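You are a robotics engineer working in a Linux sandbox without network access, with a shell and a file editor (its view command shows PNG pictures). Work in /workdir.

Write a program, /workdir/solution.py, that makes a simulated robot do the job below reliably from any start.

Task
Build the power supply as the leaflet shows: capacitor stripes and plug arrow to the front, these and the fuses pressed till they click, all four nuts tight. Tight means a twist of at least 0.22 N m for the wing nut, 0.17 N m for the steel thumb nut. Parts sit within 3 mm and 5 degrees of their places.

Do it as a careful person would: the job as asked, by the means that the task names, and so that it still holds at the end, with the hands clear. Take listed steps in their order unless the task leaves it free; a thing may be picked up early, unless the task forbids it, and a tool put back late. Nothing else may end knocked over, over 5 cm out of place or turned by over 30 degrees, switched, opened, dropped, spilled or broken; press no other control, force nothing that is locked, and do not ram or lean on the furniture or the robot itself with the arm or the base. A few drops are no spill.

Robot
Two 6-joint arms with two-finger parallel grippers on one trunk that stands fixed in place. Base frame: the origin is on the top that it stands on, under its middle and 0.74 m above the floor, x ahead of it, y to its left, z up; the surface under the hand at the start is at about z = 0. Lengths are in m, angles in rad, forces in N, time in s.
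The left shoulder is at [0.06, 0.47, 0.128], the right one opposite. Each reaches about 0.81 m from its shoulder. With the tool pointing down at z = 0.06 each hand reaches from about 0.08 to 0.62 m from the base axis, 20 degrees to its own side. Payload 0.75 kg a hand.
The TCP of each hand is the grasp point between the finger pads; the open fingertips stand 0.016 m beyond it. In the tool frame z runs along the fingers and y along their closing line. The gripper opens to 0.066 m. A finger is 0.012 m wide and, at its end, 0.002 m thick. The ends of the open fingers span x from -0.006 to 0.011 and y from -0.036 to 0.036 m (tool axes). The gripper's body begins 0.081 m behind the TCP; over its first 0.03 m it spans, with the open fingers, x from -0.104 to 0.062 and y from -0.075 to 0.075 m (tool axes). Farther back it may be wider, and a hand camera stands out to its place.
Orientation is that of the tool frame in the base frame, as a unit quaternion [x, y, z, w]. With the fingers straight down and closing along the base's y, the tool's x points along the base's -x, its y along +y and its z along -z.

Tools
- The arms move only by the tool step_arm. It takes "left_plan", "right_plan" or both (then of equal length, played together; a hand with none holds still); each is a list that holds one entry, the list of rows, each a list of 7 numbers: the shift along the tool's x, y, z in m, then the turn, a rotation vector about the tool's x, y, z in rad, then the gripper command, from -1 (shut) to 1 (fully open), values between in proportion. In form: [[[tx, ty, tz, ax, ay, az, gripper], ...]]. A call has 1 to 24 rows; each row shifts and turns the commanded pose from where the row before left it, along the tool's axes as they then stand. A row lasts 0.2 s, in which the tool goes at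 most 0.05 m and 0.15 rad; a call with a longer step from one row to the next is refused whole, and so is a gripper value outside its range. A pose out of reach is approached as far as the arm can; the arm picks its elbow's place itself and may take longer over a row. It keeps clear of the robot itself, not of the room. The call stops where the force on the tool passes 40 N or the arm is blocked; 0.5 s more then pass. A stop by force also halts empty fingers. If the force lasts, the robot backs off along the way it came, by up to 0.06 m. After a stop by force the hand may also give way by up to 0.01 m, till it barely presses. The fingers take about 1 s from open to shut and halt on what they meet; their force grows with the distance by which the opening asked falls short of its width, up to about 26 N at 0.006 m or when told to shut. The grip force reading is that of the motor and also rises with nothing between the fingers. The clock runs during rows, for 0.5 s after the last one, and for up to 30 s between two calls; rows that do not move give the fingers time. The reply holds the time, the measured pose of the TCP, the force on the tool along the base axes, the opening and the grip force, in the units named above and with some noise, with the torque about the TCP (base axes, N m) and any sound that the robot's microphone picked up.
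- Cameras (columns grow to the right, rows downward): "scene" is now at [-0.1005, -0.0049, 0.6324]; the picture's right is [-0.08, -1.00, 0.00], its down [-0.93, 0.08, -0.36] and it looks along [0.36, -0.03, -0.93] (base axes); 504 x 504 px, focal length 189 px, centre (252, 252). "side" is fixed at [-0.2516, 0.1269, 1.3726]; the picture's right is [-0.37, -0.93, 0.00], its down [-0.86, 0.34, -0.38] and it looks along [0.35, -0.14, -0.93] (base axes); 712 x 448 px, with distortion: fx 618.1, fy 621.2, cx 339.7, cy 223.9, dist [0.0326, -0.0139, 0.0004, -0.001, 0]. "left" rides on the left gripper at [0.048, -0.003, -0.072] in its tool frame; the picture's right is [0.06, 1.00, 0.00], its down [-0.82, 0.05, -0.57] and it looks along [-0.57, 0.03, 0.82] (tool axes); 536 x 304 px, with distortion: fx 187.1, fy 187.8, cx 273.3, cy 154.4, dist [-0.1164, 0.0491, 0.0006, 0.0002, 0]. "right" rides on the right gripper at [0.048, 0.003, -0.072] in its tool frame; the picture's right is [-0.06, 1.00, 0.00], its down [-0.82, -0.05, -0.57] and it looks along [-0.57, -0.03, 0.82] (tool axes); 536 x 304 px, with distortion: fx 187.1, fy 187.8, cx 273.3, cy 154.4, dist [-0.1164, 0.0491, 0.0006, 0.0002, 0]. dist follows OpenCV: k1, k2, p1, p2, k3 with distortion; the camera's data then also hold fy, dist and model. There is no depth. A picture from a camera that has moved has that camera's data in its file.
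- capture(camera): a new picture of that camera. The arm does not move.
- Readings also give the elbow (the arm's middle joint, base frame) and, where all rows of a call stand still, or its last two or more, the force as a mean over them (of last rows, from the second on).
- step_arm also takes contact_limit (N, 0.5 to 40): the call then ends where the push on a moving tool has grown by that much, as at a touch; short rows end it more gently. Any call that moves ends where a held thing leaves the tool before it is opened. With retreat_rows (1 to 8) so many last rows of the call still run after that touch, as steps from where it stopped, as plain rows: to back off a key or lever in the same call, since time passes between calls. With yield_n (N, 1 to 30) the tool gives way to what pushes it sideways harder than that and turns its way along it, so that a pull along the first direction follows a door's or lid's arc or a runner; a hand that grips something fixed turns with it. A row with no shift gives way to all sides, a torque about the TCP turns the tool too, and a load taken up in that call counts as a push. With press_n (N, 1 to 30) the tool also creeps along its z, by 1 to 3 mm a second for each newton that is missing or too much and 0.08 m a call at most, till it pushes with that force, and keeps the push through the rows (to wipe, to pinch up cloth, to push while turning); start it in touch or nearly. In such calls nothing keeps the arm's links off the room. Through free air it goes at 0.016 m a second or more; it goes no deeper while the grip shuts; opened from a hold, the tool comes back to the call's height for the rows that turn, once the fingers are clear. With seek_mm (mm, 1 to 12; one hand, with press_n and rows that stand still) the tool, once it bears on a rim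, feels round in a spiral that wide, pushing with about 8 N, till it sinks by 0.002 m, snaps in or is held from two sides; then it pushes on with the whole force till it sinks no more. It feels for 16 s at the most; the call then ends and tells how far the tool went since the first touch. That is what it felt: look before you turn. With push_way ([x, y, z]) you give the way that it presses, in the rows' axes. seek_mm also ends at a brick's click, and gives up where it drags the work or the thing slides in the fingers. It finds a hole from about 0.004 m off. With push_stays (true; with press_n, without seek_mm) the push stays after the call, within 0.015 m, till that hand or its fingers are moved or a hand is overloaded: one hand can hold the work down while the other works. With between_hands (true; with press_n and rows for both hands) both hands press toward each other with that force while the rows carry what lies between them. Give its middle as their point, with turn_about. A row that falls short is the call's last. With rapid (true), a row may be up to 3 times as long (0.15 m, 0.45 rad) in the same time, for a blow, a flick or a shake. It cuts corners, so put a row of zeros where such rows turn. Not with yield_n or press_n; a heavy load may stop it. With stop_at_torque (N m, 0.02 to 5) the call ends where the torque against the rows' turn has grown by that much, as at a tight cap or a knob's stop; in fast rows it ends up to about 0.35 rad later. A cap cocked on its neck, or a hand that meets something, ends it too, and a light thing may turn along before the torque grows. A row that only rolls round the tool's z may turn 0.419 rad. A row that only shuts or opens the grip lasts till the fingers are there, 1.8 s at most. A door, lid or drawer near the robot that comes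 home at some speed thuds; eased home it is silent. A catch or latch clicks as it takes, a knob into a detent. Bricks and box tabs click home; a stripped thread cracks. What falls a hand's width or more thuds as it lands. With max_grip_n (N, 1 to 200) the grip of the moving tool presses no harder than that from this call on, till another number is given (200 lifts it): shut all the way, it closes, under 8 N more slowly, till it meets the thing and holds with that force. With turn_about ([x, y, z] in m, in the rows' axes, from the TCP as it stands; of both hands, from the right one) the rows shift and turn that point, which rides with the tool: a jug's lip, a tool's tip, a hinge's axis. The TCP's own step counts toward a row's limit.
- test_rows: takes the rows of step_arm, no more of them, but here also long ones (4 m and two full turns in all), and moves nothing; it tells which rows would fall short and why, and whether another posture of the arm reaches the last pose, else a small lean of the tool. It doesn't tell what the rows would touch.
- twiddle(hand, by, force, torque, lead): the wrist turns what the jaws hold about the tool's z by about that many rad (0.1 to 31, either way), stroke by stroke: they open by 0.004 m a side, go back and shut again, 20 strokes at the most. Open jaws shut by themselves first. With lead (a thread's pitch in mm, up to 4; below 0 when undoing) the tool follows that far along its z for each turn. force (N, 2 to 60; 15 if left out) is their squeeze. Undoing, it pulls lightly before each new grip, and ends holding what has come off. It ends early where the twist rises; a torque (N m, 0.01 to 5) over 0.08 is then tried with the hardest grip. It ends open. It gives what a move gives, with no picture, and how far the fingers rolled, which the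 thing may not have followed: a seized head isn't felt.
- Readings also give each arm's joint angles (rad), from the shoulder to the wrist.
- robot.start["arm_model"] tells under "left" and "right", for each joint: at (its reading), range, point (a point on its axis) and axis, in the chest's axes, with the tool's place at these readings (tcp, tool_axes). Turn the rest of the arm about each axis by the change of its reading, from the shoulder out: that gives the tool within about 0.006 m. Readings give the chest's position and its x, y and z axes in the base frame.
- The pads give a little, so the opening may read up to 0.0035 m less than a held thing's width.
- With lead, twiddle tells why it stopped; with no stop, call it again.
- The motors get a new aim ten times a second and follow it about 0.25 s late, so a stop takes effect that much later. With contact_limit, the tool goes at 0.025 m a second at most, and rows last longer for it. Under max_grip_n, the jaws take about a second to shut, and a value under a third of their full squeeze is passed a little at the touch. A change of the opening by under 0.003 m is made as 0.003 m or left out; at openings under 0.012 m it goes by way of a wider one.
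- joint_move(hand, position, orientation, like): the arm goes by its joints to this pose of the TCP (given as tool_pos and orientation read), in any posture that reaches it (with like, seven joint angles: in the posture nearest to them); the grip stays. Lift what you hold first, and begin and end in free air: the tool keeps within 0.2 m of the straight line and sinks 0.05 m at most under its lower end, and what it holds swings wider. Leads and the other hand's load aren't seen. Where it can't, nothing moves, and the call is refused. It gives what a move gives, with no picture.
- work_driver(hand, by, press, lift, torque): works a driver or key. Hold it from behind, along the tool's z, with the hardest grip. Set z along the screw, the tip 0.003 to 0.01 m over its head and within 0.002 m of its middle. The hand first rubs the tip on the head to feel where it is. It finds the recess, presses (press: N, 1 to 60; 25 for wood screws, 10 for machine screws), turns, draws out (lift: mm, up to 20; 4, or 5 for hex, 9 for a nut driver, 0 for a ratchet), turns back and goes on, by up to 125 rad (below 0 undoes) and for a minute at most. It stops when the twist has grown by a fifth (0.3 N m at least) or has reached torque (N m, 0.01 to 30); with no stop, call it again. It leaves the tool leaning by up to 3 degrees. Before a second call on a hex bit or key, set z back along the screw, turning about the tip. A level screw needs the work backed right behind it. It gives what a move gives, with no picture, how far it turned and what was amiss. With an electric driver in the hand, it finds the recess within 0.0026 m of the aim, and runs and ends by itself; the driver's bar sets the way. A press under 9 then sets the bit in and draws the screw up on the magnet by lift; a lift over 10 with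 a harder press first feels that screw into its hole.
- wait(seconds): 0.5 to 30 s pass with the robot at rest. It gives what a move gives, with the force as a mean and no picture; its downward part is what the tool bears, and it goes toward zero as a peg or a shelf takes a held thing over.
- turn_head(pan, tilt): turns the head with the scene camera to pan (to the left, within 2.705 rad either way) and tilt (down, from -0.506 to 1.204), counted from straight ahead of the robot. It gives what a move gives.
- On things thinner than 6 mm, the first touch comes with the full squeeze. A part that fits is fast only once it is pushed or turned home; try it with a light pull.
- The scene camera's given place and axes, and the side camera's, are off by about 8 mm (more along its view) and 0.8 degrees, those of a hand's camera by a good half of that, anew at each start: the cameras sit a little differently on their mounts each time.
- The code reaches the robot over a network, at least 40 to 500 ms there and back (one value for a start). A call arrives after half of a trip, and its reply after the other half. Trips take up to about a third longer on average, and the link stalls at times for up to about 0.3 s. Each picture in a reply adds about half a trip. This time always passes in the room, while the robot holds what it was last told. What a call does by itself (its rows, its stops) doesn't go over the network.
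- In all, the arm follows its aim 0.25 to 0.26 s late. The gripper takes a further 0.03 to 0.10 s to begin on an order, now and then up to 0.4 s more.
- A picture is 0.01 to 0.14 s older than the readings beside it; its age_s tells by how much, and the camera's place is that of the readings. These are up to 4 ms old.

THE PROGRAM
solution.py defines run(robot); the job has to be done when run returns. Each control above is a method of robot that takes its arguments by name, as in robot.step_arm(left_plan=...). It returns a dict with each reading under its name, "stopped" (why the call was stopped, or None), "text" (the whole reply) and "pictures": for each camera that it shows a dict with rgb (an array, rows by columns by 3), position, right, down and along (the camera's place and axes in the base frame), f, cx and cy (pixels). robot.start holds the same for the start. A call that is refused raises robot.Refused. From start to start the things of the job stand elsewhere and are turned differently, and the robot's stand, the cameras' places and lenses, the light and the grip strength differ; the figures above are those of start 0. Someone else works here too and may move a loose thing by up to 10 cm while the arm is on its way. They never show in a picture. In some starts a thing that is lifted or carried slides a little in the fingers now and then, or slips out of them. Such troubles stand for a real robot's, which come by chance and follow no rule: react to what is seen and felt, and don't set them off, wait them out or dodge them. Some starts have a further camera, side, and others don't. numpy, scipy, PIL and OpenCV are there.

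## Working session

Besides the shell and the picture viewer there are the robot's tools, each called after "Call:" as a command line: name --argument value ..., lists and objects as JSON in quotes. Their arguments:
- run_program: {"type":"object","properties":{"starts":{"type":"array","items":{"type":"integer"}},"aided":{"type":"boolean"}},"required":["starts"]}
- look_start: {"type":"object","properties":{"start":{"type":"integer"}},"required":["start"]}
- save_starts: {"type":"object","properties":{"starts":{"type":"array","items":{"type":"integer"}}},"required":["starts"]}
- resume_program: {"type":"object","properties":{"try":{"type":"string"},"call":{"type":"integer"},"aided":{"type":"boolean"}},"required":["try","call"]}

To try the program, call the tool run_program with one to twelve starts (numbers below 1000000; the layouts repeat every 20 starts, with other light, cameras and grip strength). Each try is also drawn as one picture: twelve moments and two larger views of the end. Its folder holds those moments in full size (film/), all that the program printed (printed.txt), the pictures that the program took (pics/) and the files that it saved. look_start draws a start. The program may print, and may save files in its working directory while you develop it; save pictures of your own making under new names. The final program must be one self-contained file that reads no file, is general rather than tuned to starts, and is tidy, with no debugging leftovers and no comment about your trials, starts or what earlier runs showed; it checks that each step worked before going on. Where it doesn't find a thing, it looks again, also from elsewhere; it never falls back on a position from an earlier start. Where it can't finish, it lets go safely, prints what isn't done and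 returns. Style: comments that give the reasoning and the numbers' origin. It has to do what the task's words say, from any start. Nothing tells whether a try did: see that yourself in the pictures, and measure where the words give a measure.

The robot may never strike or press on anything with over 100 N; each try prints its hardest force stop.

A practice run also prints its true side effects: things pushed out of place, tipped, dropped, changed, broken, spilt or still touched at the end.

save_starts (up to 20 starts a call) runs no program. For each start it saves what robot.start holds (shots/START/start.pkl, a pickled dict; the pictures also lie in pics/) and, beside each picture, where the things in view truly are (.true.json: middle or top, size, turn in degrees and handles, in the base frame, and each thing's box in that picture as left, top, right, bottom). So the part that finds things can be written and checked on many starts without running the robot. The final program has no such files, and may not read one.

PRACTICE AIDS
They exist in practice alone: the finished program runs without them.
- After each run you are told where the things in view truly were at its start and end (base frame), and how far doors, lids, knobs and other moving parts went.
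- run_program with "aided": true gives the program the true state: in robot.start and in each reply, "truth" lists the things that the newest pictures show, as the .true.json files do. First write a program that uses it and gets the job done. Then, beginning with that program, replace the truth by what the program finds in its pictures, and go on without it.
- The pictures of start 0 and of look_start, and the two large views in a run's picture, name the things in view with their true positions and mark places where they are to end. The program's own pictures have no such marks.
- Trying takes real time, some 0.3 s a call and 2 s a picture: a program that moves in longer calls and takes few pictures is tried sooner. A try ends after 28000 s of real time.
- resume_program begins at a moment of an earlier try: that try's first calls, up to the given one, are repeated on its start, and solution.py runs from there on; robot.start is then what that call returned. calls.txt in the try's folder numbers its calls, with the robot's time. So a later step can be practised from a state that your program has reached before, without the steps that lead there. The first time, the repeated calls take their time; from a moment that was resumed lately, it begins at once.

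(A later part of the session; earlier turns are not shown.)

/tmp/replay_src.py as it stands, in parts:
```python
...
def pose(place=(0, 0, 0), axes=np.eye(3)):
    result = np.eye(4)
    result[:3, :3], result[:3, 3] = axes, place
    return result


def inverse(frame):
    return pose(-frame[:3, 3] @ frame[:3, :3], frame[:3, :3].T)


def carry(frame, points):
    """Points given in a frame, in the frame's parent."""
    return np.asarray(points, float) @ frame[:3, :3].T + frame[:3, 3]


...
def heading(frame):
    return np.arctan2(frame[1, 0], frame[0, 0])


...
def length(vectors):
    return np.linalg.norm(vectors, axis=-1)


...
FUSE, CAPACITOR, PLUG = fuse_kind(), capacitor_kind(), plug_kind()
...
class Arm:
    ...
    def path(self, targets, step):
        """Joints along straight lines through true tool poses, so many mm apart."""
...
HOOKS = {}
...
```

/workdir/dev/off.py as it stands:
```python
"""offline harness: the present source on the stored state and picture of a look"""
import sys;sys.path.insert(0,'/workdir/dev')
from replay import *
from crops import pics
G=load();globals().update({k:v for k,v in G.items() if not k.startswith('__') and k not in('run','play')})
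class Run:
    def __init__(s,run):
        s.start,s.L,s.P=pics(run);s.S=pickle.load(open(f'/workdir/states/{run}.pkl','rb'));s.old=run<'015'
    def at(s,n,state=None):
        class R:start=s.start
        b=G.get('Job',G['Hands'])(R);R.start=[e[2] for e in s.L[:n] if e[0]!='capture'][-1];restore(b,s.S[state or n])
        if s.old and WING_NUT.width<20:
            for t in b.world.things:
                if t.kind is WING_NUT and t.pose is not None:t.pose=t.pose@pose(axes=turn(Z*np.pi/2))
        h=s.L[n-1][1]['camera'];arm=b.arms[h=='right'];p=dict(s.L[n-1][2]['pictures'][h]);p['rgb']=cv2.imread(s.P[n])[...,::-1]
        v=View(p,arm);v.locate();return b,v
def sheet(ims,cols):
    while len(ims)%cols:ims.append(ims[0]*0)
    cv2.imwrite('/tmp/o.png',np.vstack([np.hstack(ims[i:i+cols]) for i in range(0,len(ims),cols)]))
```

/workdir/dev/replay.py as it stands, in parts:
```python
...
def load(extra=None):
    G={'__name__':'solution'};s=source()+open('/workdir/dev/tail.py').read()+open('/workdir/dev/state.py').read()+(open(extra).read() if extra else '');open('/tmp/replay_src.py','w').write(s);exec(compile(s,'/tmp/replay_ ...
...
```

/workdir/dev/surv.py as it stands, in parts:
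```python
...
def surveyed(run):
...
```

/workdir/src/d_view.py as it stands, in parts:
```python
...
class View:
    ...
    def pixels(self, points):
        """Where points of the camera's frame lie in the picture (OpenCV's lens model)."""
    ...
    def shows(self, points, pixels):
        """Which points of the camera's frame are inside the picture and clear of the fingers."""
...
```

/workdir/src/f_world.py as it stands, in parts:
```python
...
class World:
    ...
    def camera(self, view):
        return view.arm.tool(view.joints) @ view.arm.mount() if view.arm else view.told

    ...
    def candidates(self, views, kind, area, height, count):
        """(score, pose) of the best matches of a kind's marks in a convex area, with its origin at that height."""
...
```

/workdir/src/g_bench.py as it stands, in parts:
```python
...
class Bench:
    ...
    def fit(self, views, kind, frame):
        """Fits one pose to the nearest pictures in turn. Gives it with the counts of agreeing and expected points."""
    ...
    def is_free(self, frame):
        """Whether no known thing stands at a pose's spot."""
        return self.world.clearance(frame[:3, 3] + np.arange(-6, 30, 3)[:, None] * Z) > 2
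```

```bash
cd /workdir && export OMP_NUM_THREADS=1 OPENBLAS_NUM_THREADS=1 && cat > /tmp/p.py <<'E'
import sys;sys.path.insert(0,'/workdir/dev')
from surv import *
keep={}
HOOKS['pass']=lambda b,views,c:keep.update(views=views)
run=sys.argv[1]
b=surveyed(run);V=keep['views']
for t in b.world.things:
    if t.kind is FUSE:t.pose=None
for s,f in b.world.candidates(V,FUSE,b.tray,16,16):print(run,round(s,2),f[:3,3],round(np.degrees(heading(f))),b.is_free(f),b.fit(V,FUSE,f)[1:] if b.is_free(f) else '')
f=pose((185,-360,16));cr=[]
for v in V[:10]:
    p=carry(inverse(b.world.camera(v))@f,[(0,0,0)]);u=v.pixels(p);print(v.shows(p,u),length(p))
    cr.append(cv2.resize(cv2.getRectSubPix(v.rgb.astype(np.uint8),(70,70),tuple(map(float,u[0]))),(140,140),interpolation=cv2.INTER_CUBIC)[::-1,::-1,::-1])
cv2.imwrite(f'/tmp/{run}.png',np.hstack(cr))
E
python3 /tmp/p.py 008_start0 >/tmp/a.txt & python3 /tmp/p.py 008_start1 >/tmp/b.txt; wait; cat /tmp/a.txt /tmp/b.txt; python3 -c "
import cv2,numpy as np
cv2.imwrite('/tmp/o.png',np.vstack([cv2.imread(f'/tmp/008_start{i}.png') for i in (0,1)]))"
```

```text
008_start0 0.95 [204. 330.  16.] 56 False 
008_start0 0.87 [314. 330.  16.] 56 False 
008_start0 0.86 [339. 337.  16.] -23 False 
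008_start0 0.85 [231. 336.  16.] -34 False 
008_start0 0.81 [ 187. -289.   16.] -90 True (np.int64(36), np.int64(52))
008_start0 0.62 [ 370. -299.   16.] -79 False 
008_start0 0.6 [ 198. -108.   16.] -90 False 
008_start0 0.6 [348. 320.  16.] -90 False 
008_start0 0.56 [159.  21.  16.] -79 True (np.int64(0), np.int64(18))
008_start0 0.56 [ 216. -330.   16.] 45 False 
008_start0 0.55 [226. 151.  16.] -90 False 
008_start0 0.55 [181. -52.  16.] 45 False 
008_start0 0.54 [ 369. -379.   16.] -79 False 
008_start0 0.51 [161. 218.  16.] 79 True (np.int64(0), np.int64(26))
008_start0 0.5 [212. 253.  16.] 11 False 
008_start0 0.5 [199.  65.  16.] -79 False 
[False] [377.43]
[False] [377.31]
[False] [356.34]
[False] [233.3]
[False] [293.22]
[ True] [249.48]
[False] [221.93]
[False] [155.14]
[False] [247.84]
[False] [207.43]
008_start1 1.0 [190. 332.  16.] 56 False 
008_start1 0.84 [319. 343.  16.] 0 False 
008_start1 0.83 [300. 332.  16.] 56 False 
008_start1 0.78 [212. 341.  16.] -11 False 
008_start1 0.68 [334. 331.  16.] -68 False 
008_start1 0.68 [ 184. -287.   16.] -90 True (np.int64(62), np.int64(78))
008_start1 0.62 [ 366. -294.   16.] -79 False 
008_start1 0.5 [169.   3.  16.] -90 False 
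008_start1 0.5 [166. -45.  16.] 11 False 
008_start1 0.5 [ 366. -376.   16.] -79 False 
008_start1 0.48 [150.  30.  16.] -68 True (np.int64(0), np.int64(22))
008_start1 0.48 [179. -31.  16.] 79 False 
008_start1 0.48 [191. -99.  16.] 79 False 
008_start1 0.48 [200. 256.  16.] 11 False 
008_start1 0.48 [207. 162.  16.] -23 False 
008_start1 0.47 [265. 186.  16.] 68 False 
[False] [376.91]
[False] [382.23]
[False] [349.05]
[False] [229.21]
[False] [288.29]
[False] [249.77]
[False] [226.06]
[False] [155.2]
[False] [237.64]
[ True] [213.37]
```

View /tmp/o.png

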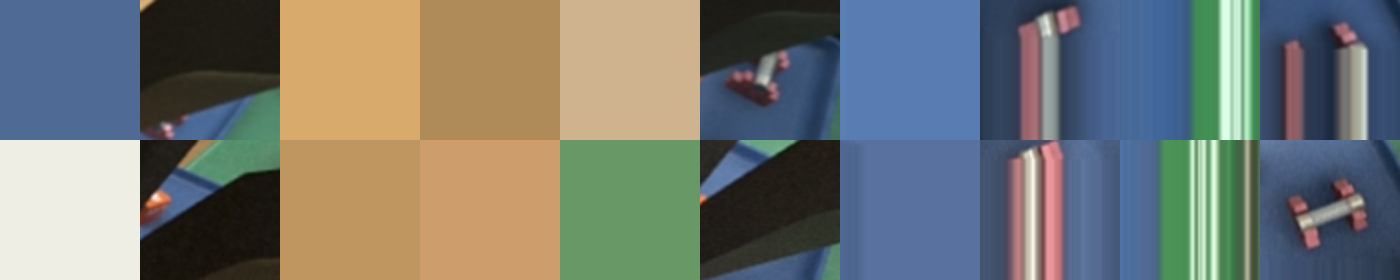

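```bash
cd /workdir && for r in 013_start3 013_start2; do echo $r; sed -n '/===== fuse/,$p' runs/$r/said.txt | grep -E "=====|in [0-9]|push|snap|tips|taken|lifted|FAIL|Error" | cut -d']' -f2- | cut -c1-90 | paste -sd' ' | sed 's/ =====/\n=====/g' | tr -s ' '; done; python3 - <<'E'
import pickle
for r in ('013_start3','013_start5'):
    S=pickle.load(open(f'/workdir/states/{r}.pkl','rb'));last=None;line=''
    for n,s in S.items():
        h=[t['kind'] for t in s['things'] if t['holder']]
        h=h[0] if h else None
        if h!=last and h:line+=f' {h}:'
        last=h
        if h:line+={True:'C',False:'x',None:'.'}[s['out'][0]]+{True:'B',False:'x',None:'.'}[s['out'][1]]+' '
    print(r,line)
E
```

```text
013_start3

===== fuse taken True [ 1.34 0.17 12.34] lifted True 5.0 [ 1.34 0.16 12.34] [-0.01 0.02 -0.1 ] in 7 [-0.38 -0.63 6.8 ] [-0.7 -0.6 3.5] in 4 [-0.42 -0.55 6.23] [-1.6 -3.8 5.4] push 5 [-0.33 -0.36 5.97] [-1.63 -3.56 6.98] push 10 [-0.34 -0.11 4.14] [ 0.25 -0.61 11.21] push 15 [-0.34 -0.1 3.98] [ 0.77 1.98 17.03] >> heard: snap push 20 [-0.3 -0.39 1.82] [-1.47 -3.37 19.62] tips 0 [-0.23 -0.07 3.18] [-0.34 -1.12 7.34] tips 10 [-0.24 -0.2 3.19] [ 0.96 3.03 11.31] tips 18 [-0.2 -0.09 3.07] [ 0.55 2.57 22.06] tips 26 [-0.3 -0.08 3.07] [ 0.82 2.7 31.74] 
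===== fuse taken True [ 0.77 -0.45 11.87] lifted True 5.0 [ 0.77 -0.44 11.86] [ 0.01 -0.04 -0.05] in 7 [ 0.31 -0.73 6.89] [ 2.5 4.4 -1.4] in 4 [ 0.23 -0.62 4.28] [0.5 1. 1.2] in 1 [-0.22 -0.15 2.81] [ 0. -0.2 3.7] push 5 [-0.02 0.17 1.31] [0.97 2.23 8.85] push 10 [-0.06 0.2 0.9 ] [-0.38 0.82 10.84] push 15 [ 0.24 0.42 -1.57] [ 1.76 4.69 11.75] push 20 [ 0.22 0.45 -1.58] [ 4.37 9.91 12.5 ] tips 0 [ 0.4 -0.64 5.97] [-1.92 -4.64 3.6 ] tips 10 [ 0.28 -0.48 5.78] [-1.56 -4.51 13.47] tips 18 [ 0.17 -0.46 5.74] [ 1.76 3.28 22.8 ] tips 26 [ 0.17 -0.49 5.69] [ 0.22 0.31 24.86] 
===== capacitor taken True [ 0.93 0.18 39.16] lifted True 23.8 [ 0.93 0.19 39.18] [ 1.13 0.16 -1.07] in 5 [ 0.32 -0.65 5.49] [0.2 0.9 0.6] in 2 [ 0.9 -0.86 0.81] [ 0.1 -0.2 1.4] push 5 [ 0.58 -0.24 0.22] [ 0.29 -1.37 11.32] push 10 [ 0.51 -0.2 0.23] [ 0.47 -0.76 13.56] push 15 [ 0.71 0.01 -0. ] [ 1.49 2.65 19.14] >> heard: snap push 20 [ 0.89 0.15 -0.9 ] [ 0.94 0.12 19.14] tips 0 [0.4 0.08 0.41] [3.33 5.67 0.29] tips 10 [ 0.31 -0.49 0.37] [2.03 4.38 6.19] tips 18 [ 0.3 -0.41 0.28] [-0.92 -1.77 18.38] tips 26 [ 0.33 -0.35 0.21] [-1.14 -1.91 24.37] 
===== capacitor taken True [ 0.45 -0. 38.55] lifted True 23.4 [ 0.44 -0. 38.59] [ 0.32 0.13 -0.09] in 5 [-0.43 -0.25 4.45] [-0.6 -0.7 0.5] in 2 [ 0.69 -0.46 2.26] [-0.2 0.4 1.5] push 5 [ 1.07 -0.1 0.74] [-2.3 -3.88 5.08] push 10 [ 0.81 -0.53 0.71] [3.61 6.1 6.69] >> heard: snap push 15 [ 1.07 0.08 -0.36] [ 0.85 0.48 15.57] push 20 [ 1.07 0.2 -0.35] [ 0.05 -0.47 20.8 ] tips 0 [ 0.4 -0.14 0.54] [-0.39 -0.62 2.38] tips 10 [ 0.32 -0.17 0.52] [ 1.51 2.53 12.37] tips 18 [ 0.32 -0.17 0.43] [-0.12 -0.09 20.42] tips 26 [ 0.42 -0.16 0.33] [-0.31 -0.61 27.04] 
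===== plug taken True [ 1.02 -0.02 24.27] lifted True 22.8 [ 1.02 -0.02 24.32] [0.01 0.12 0.1 ] in 7 [-0.7 -0.03 7.51] [-1. -4.1 0. ] in 4 [0.7 0.03 4.62] [0.2 0. 2.1] in 1 [ 0.62 -0.03 3. ] [-0.7 -0.3 3.7] push 5 [ 0.7 -0.42 1.6 ] [1.18 1.81 6.74] push 10 [ 0.53 -0.23 0.61] [-0.66 -2.45 10.95] push 15 [ 0.51 -0.11 -0.26] [ 0.42 -1.04 17.1 ] push 20 [ 0.44 0.01 -2.24] [ 2.08 4.62 19.03] tips 0 [-0.28 -0.15 1.6 ] [-0.1 0.2 7.09] tips 10 [-0.46 0.22 1.42] [-0.08 0.33 15.49] >> heard: snap tips 18 [-0.76 -0.32 0.17] [-0.89 -1.97 18.04] tips 26 [-0.15 -0.25 0.07] [ 0.55 1.33 31.31]
013_start2

013_start3  pad:.. .. C. C. C.  pad:C. C. C. C. C.  transformer:C. C. C. C. C.  transformer:.. .. C. C. C. C. C. C. C.  clamp disc:.. .. C. C. C. C. C. C. C. C.  clamp disc:.. .. C. C. C.  wing nut:C. C. C. C. C. C.  wing nut:.. .. C. C. C. C.  spacer:CB CB C. C. C.  spacer:C. CB CB CB CB  spacer:C. CB C. C. C. C. C. C.  spacer:CB CB CB C. C.  board:.B .B xB .B .B  thumb nut:.. x. CB CB CB CB  thumb nut:.. x. CB CB CB CB  fuse:.. .. CB CB CB  fuse:.. .. CB CB CB  capacitor:.. .. CB CB CB  capacitor:CB CB CB CB CB  plug:.. .. CB CB xB 
013_start5  pad:.. .. C. C. C.  pad:C. C. C. C. C.  transformer:.. .. C. C. C.  transformer:C. C. C. C. C.  clamp disc:.. .. C. C. C.  clamp disc:.. .. C. C. C.  wing nut:.. C. C. C. C. C.  wing nut:.. .. C. C. C. C.  spacer:C. CB C. C. C.  spacer:CB CB CB CB CB  spacer:CB CB C. C. C. C. C.  spacer:C. CB CB CB C.  board:.B .B xB CB xB  thumb nut:.. xB CB CB CB CB  thumb nut:.. x. CB CB CB CB  fuse:.. .. CB CB CB  fuse:.. .. CB CB CB  capacitor:.. C. CB CB CB  capacitor:CB CB CB CB CB  plug:.. .. CB CB CB 
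```

```bash
cd /workdir && cut -c1-130 runs/014_start5/said.txt | grep -v '>>' | sed -n '1,24p;48,80p'; python3 - <<'E'
import pickle
s,L=pickle.load(open('/workdir/runs/013_start5/log.pkl','rb'))
print(L[713][2]['text']);print([k for k in L[713][2]]);print(L[714][2]['text'],list(L[714][2]))
E
```

```text
[7 851s] TRIAL thumb nut 2.5 2 0 [ 1.48  0.21 18.08] 21.8 138.0
[9 856s]   38.9 137.0 -0.14 21.8 [ 2.   0.3 17.6] [1. 2. 5.]
[10 857s]   40.0 136.0 0.13 21.8 [ 2.1  0.4 17.6] [ 0. -1.  2.]
[11 858s]   43.1 133.0 0.21 21.8 [ 2.2  0.4 17.6] [ 1. -1.  1.]
[12 859s]   46.3 130.0 0.26 21.8 [ 2.4  0.4 17.6] [1. 1. 2.]
[13 860s]   49.7 128.0 0.3 21.8 [ 2.5  0.3 17.6] [ 1. -0.  4.]
[14 862s]   53.1 125.0 0.28 22.2 [ 2.3  0.3 17.6] [ 1. -3.  1.]
[15 863s]   56.3 122.0 0.29 22.2 [ 2.5  0.3 17.6] [ 0. -2.  0.]
[16 864s]   59.6 120.0 0.37 22.2 [ 2.7  0.2 17.6] [ 0. -4.  1.]
[17 865s]   63.1 118.0 0.33 22.2 [ 3.3  0.2 17.7] [ 1. -0.  1.]
[18 866s]   66.8 118.0 0.29 22.6 [ 3.7  0.2 17.6] [ 1. -3.  2.]
[20 869s] end {'name': 'steel thumb nut', 'centre': [0.213, -0.002, 0.037], 'size': [0.024, 0.023, 0.014], 'yaw': 117.0, 'tilt': 0
[26 875s] TRIAL thumb nut 4 2 0 [ 4.65  0.28 16.27] 22.9 117.0
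[28 879s]   4.5 135.0 -0.17 21.8 [ 4.3  0.2 16.2] [0. 2. 5.]
[29 880s]   5.3 134.0 0.17 21.8 [ 4.4  0.2 16.2] [-1. -0.  0.]
[30 881s]   8.5 131.0 0.22 21.8 [ 4.4  0.2 16.2] [2. 2. 0.]
[31 882s]   11.7 129.0 0.29 21.8 [ 4.4  0.2 16.2] [ 0. -2. -1.]
[32 883s]   15.1 126.0 0.27 21.8 [ 4.6  0.3 16.2] [ 1. -0.  0.]
[33 884s]   18.2 124.0 0.3 21.8 [ 4.7  0.3 16.1] [ 0. -1. -1.]
[34 886s]   21.4 121.0 0.33 22.2 [ 4.8  0.3 16.1] [ 1. -0.  0.]
[35 887s]   24.6 119.0 0.36 22.2 [ 4.8  0.2 15.9] [ 1. -1. -1.]
[36 888s]   28.3 117.0 0.34 22.2 [ 5.1  0.3 15.9] [-0. -2. -0.]
[37 889s]   32.3 117.0 0.34 22.6 [ 5.3  0.2 15.8] [1. 1. 1.]
[39 891s] end {'name': 'steel thumb nut', 'centre': [0.213, -0.002, 0.037], 'size': [0.024, 0.023, 0.014], 'yaw': 117.0, 'tilt': 0
[77 936s] end {'name': 'steel thumb nut', 'centre': [0.213, -0.001, 0.037], 'size': [0.024, 0.023, 0.014], 'yaw': 114.0, 'tilt': 0
[89 954s] TRIAL wing nut 2 3 0 [ 2.43  0.52 17.9 ] 12.6 30.0
[90 958s]   60.1 -2.0 -0.03 12.6 [ 3.   0.5 17.5] [1. 0. 0.]
[91 959s]   58.4 -3.0 0.18 12.6 [ 2.9  0.5 17.6] [-1. -1. -1.]
[92 960s]   54.9 -4.0 0.19 12.6 [ 2.7  0.5 17.6] [-1.  0. -1.]
[93 962s]   51.5 -4.0 0.2 12.6 [ 2.6  0.4 17.6] [-1.  0. -1.]
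[94 963s]   47.7 -4.0 0.11 12.9 [ 2.3  0.6 17.8] [-0.  2. -1.]
[95 964s]   44.0 -4.0 0.1 12.9 [ 2.2  0.6 17.8] [-1.  2. -1.]
[96 965s]   40.1 -4.0 0.04 12.9 [ 2.   0.6 17.8] [-2.  3. -2.]
[97 966s]   36.8 -4.0 0.05 12.6 [ 2.   0.4 17.9] [-1.  2. -1.]
[98 967s]   33.3 -4.0 0.09 12.6 [ 2.   0.4 17.8] [-0. -0. -3.]
[99 968s]   31.0 -4.0 0.16 12.6 [ 2.3  0.4 17.8] [ 1. -3.  1.]
[100 970s]   27.9 -7.0 0.21 12.6 [ 2.4  0.4 17.8] [ 0. -4. -0.]
[101 971s]   24.5 -10.0 0.28 12.6 [ 2.4  0.4 17.8] [-0. -4. -3.]
[102 972s]   21.5 -13.0 0.28 12.6 [ 2.4  0.2 17.7] [ 1. -4.  0.]
[103 973s]   18.0 -16.0 0.34 12.6 [ 2.4  0.2 17.8] [-0. -2. -4.]
[105 976s] end {'name': 'wing nut', 'centre': [0.229, 0.057, 0.056], 'size': [0.034, 0.013, 0.017], 'yaw': -19.0, 'tilt': 0, 'foot
[111 982s] TRIAL wing nut 2 3 0 [ 0.17  0.19 16.46] 12.6 -19.0
[113 988s]   61.6 -4.0 -0.09 12.2 [-0.8  0.5 15.7] [ 1. -0.  0.]
[114 989s]   59.5 -4.0 0.16 12.6 [-1.   0.4 15.7] [-0. -1. -1.]
[115 990s]   56.7 -4.0 0.18 12.6 [-1.2  0.5 15.7] [ 1. -2.  5.]
[116 991s]   53.0 -4.0 0.24 12.6 [-1.5  0.3 16. ] [-1.  3.  5.]
[117 992s]   49.6 -5.0 0.19 12.6 [-1.9  0.3 16. ] [-1.  2.  4.]
[118 994s]   45.0 -5.0 0.06 12.6 [-2.5  0.5 15.8] [-2.  4.  4.]
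[119 995s]   42.3 -5.0 0.17 12.6 [-2.8  0.4 15.7] [-3.  5.  1.]
[120 996s]   39.6 -7.0 0.25 12.2 [-2.9  0.5 15.7] [-3.  5.  2.]
[121 997s]   36.5 -9.0 0.28 12.2 [-2.9  0.5 15.7] [-2.  3.  1.]
[122 998s]   33.1 -13.0 0.3 12.2 [-2.7  0.3 15.7] [-2.  3. -0.]
[123 999s]   29.9 -16.0 0.33 12.6 [-2.7  0.2 15.7] [-2.  4. -3.]
[124 1000s]   26.6 -19.0 0.35 12.6 [-2.7  0.2 15.7] [-3.  4. -2.]
[125 1002s]   23.5 -22.0 0.44 12.6 [-2.8  0.3 15.7] [-3.  6. -0.]
[126 1003s]   20.5 -25.0 0.46 12.6 [-2.7  0.3 15.7] [-4.  5.  3.]
[127 1004s] end {'name': 'wing nut', 'centre': [0.229, 0.057, 0.056], 'size': [0.034, 0.013, 0.017], 'yaw': -25.0, 'tilt': 0, 'foo
time_s: 1048.3
left_tool_pos: [0.225, 0.3078, 0.1866]
left_orientation: [-0.001, 0.999, -0.034, -0.018]
left_contact_force: [0.3, 0.1, 1.1]
left_mean force: [0.16, -0.47, 0.3]
left_torque: [0.05, 0.04, 0.01]
left_grip_width: 0.0411
left_gripper_force: 0.1
left_joint angles: [0.71, -0.426, 0.0, 2.131, 0.077, 1.421, 0.7]
left_elbow: [0.007, 0.5159, 0.426]
right_tool_pos: [0.2465, -0.0485, 0.0534]
right_orientation: [-0.702, 0.711, 0.042, -0.016]
right_contact_force: [1.5, 1.9, 13.5]
right_mean force: [1.43, 2.12, 15.64]
right_torque: [-0.09, 0.0, 0.17]
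right_grip_width: 0.0052
right_gripper_force: 31.9
right_joint angles: [1.115, 0.456, 0.0, 1.522, 0.096, 1.168, -0.482]
right_elbow: [0.142, -0.303, 0.3711]
right joints allow a turn about the tool's z of: [3.491, -2.443]
chest position: [-0.0001, -0.0001, 0.1279]
chest axes: [[1.0, 0.0, 0.0001], [0.0, 1.0, 0.0], [-0.0001, 0.0, 1.0]]
head pan, tilt: [-0.066, 1.175]
heard: snap
['stopped', 'text', 'time_s', 'left_tool_pos', 'left_orientation', 'left_contact_force', 'left_mean force', 'left_torque', 'left_grip_width', 'left_gripper_force', 'left_joint angles', 'left_elbow', 'right_tool_pos', 'right_orientation', 'right_contact_force', 'right_mean force', 'right_torque', 'right_grip_width', 'right_gripper_force', 'right_joint angles', 'right_elbow', "right joints allow a turn about the tool's z of", 'chest position', 'chest axes', 'head pan, tilt', 'heard', 'truth', 'pictures']
taken ['stopped', 'text', 'taken', 'truth', 'pictures']
```

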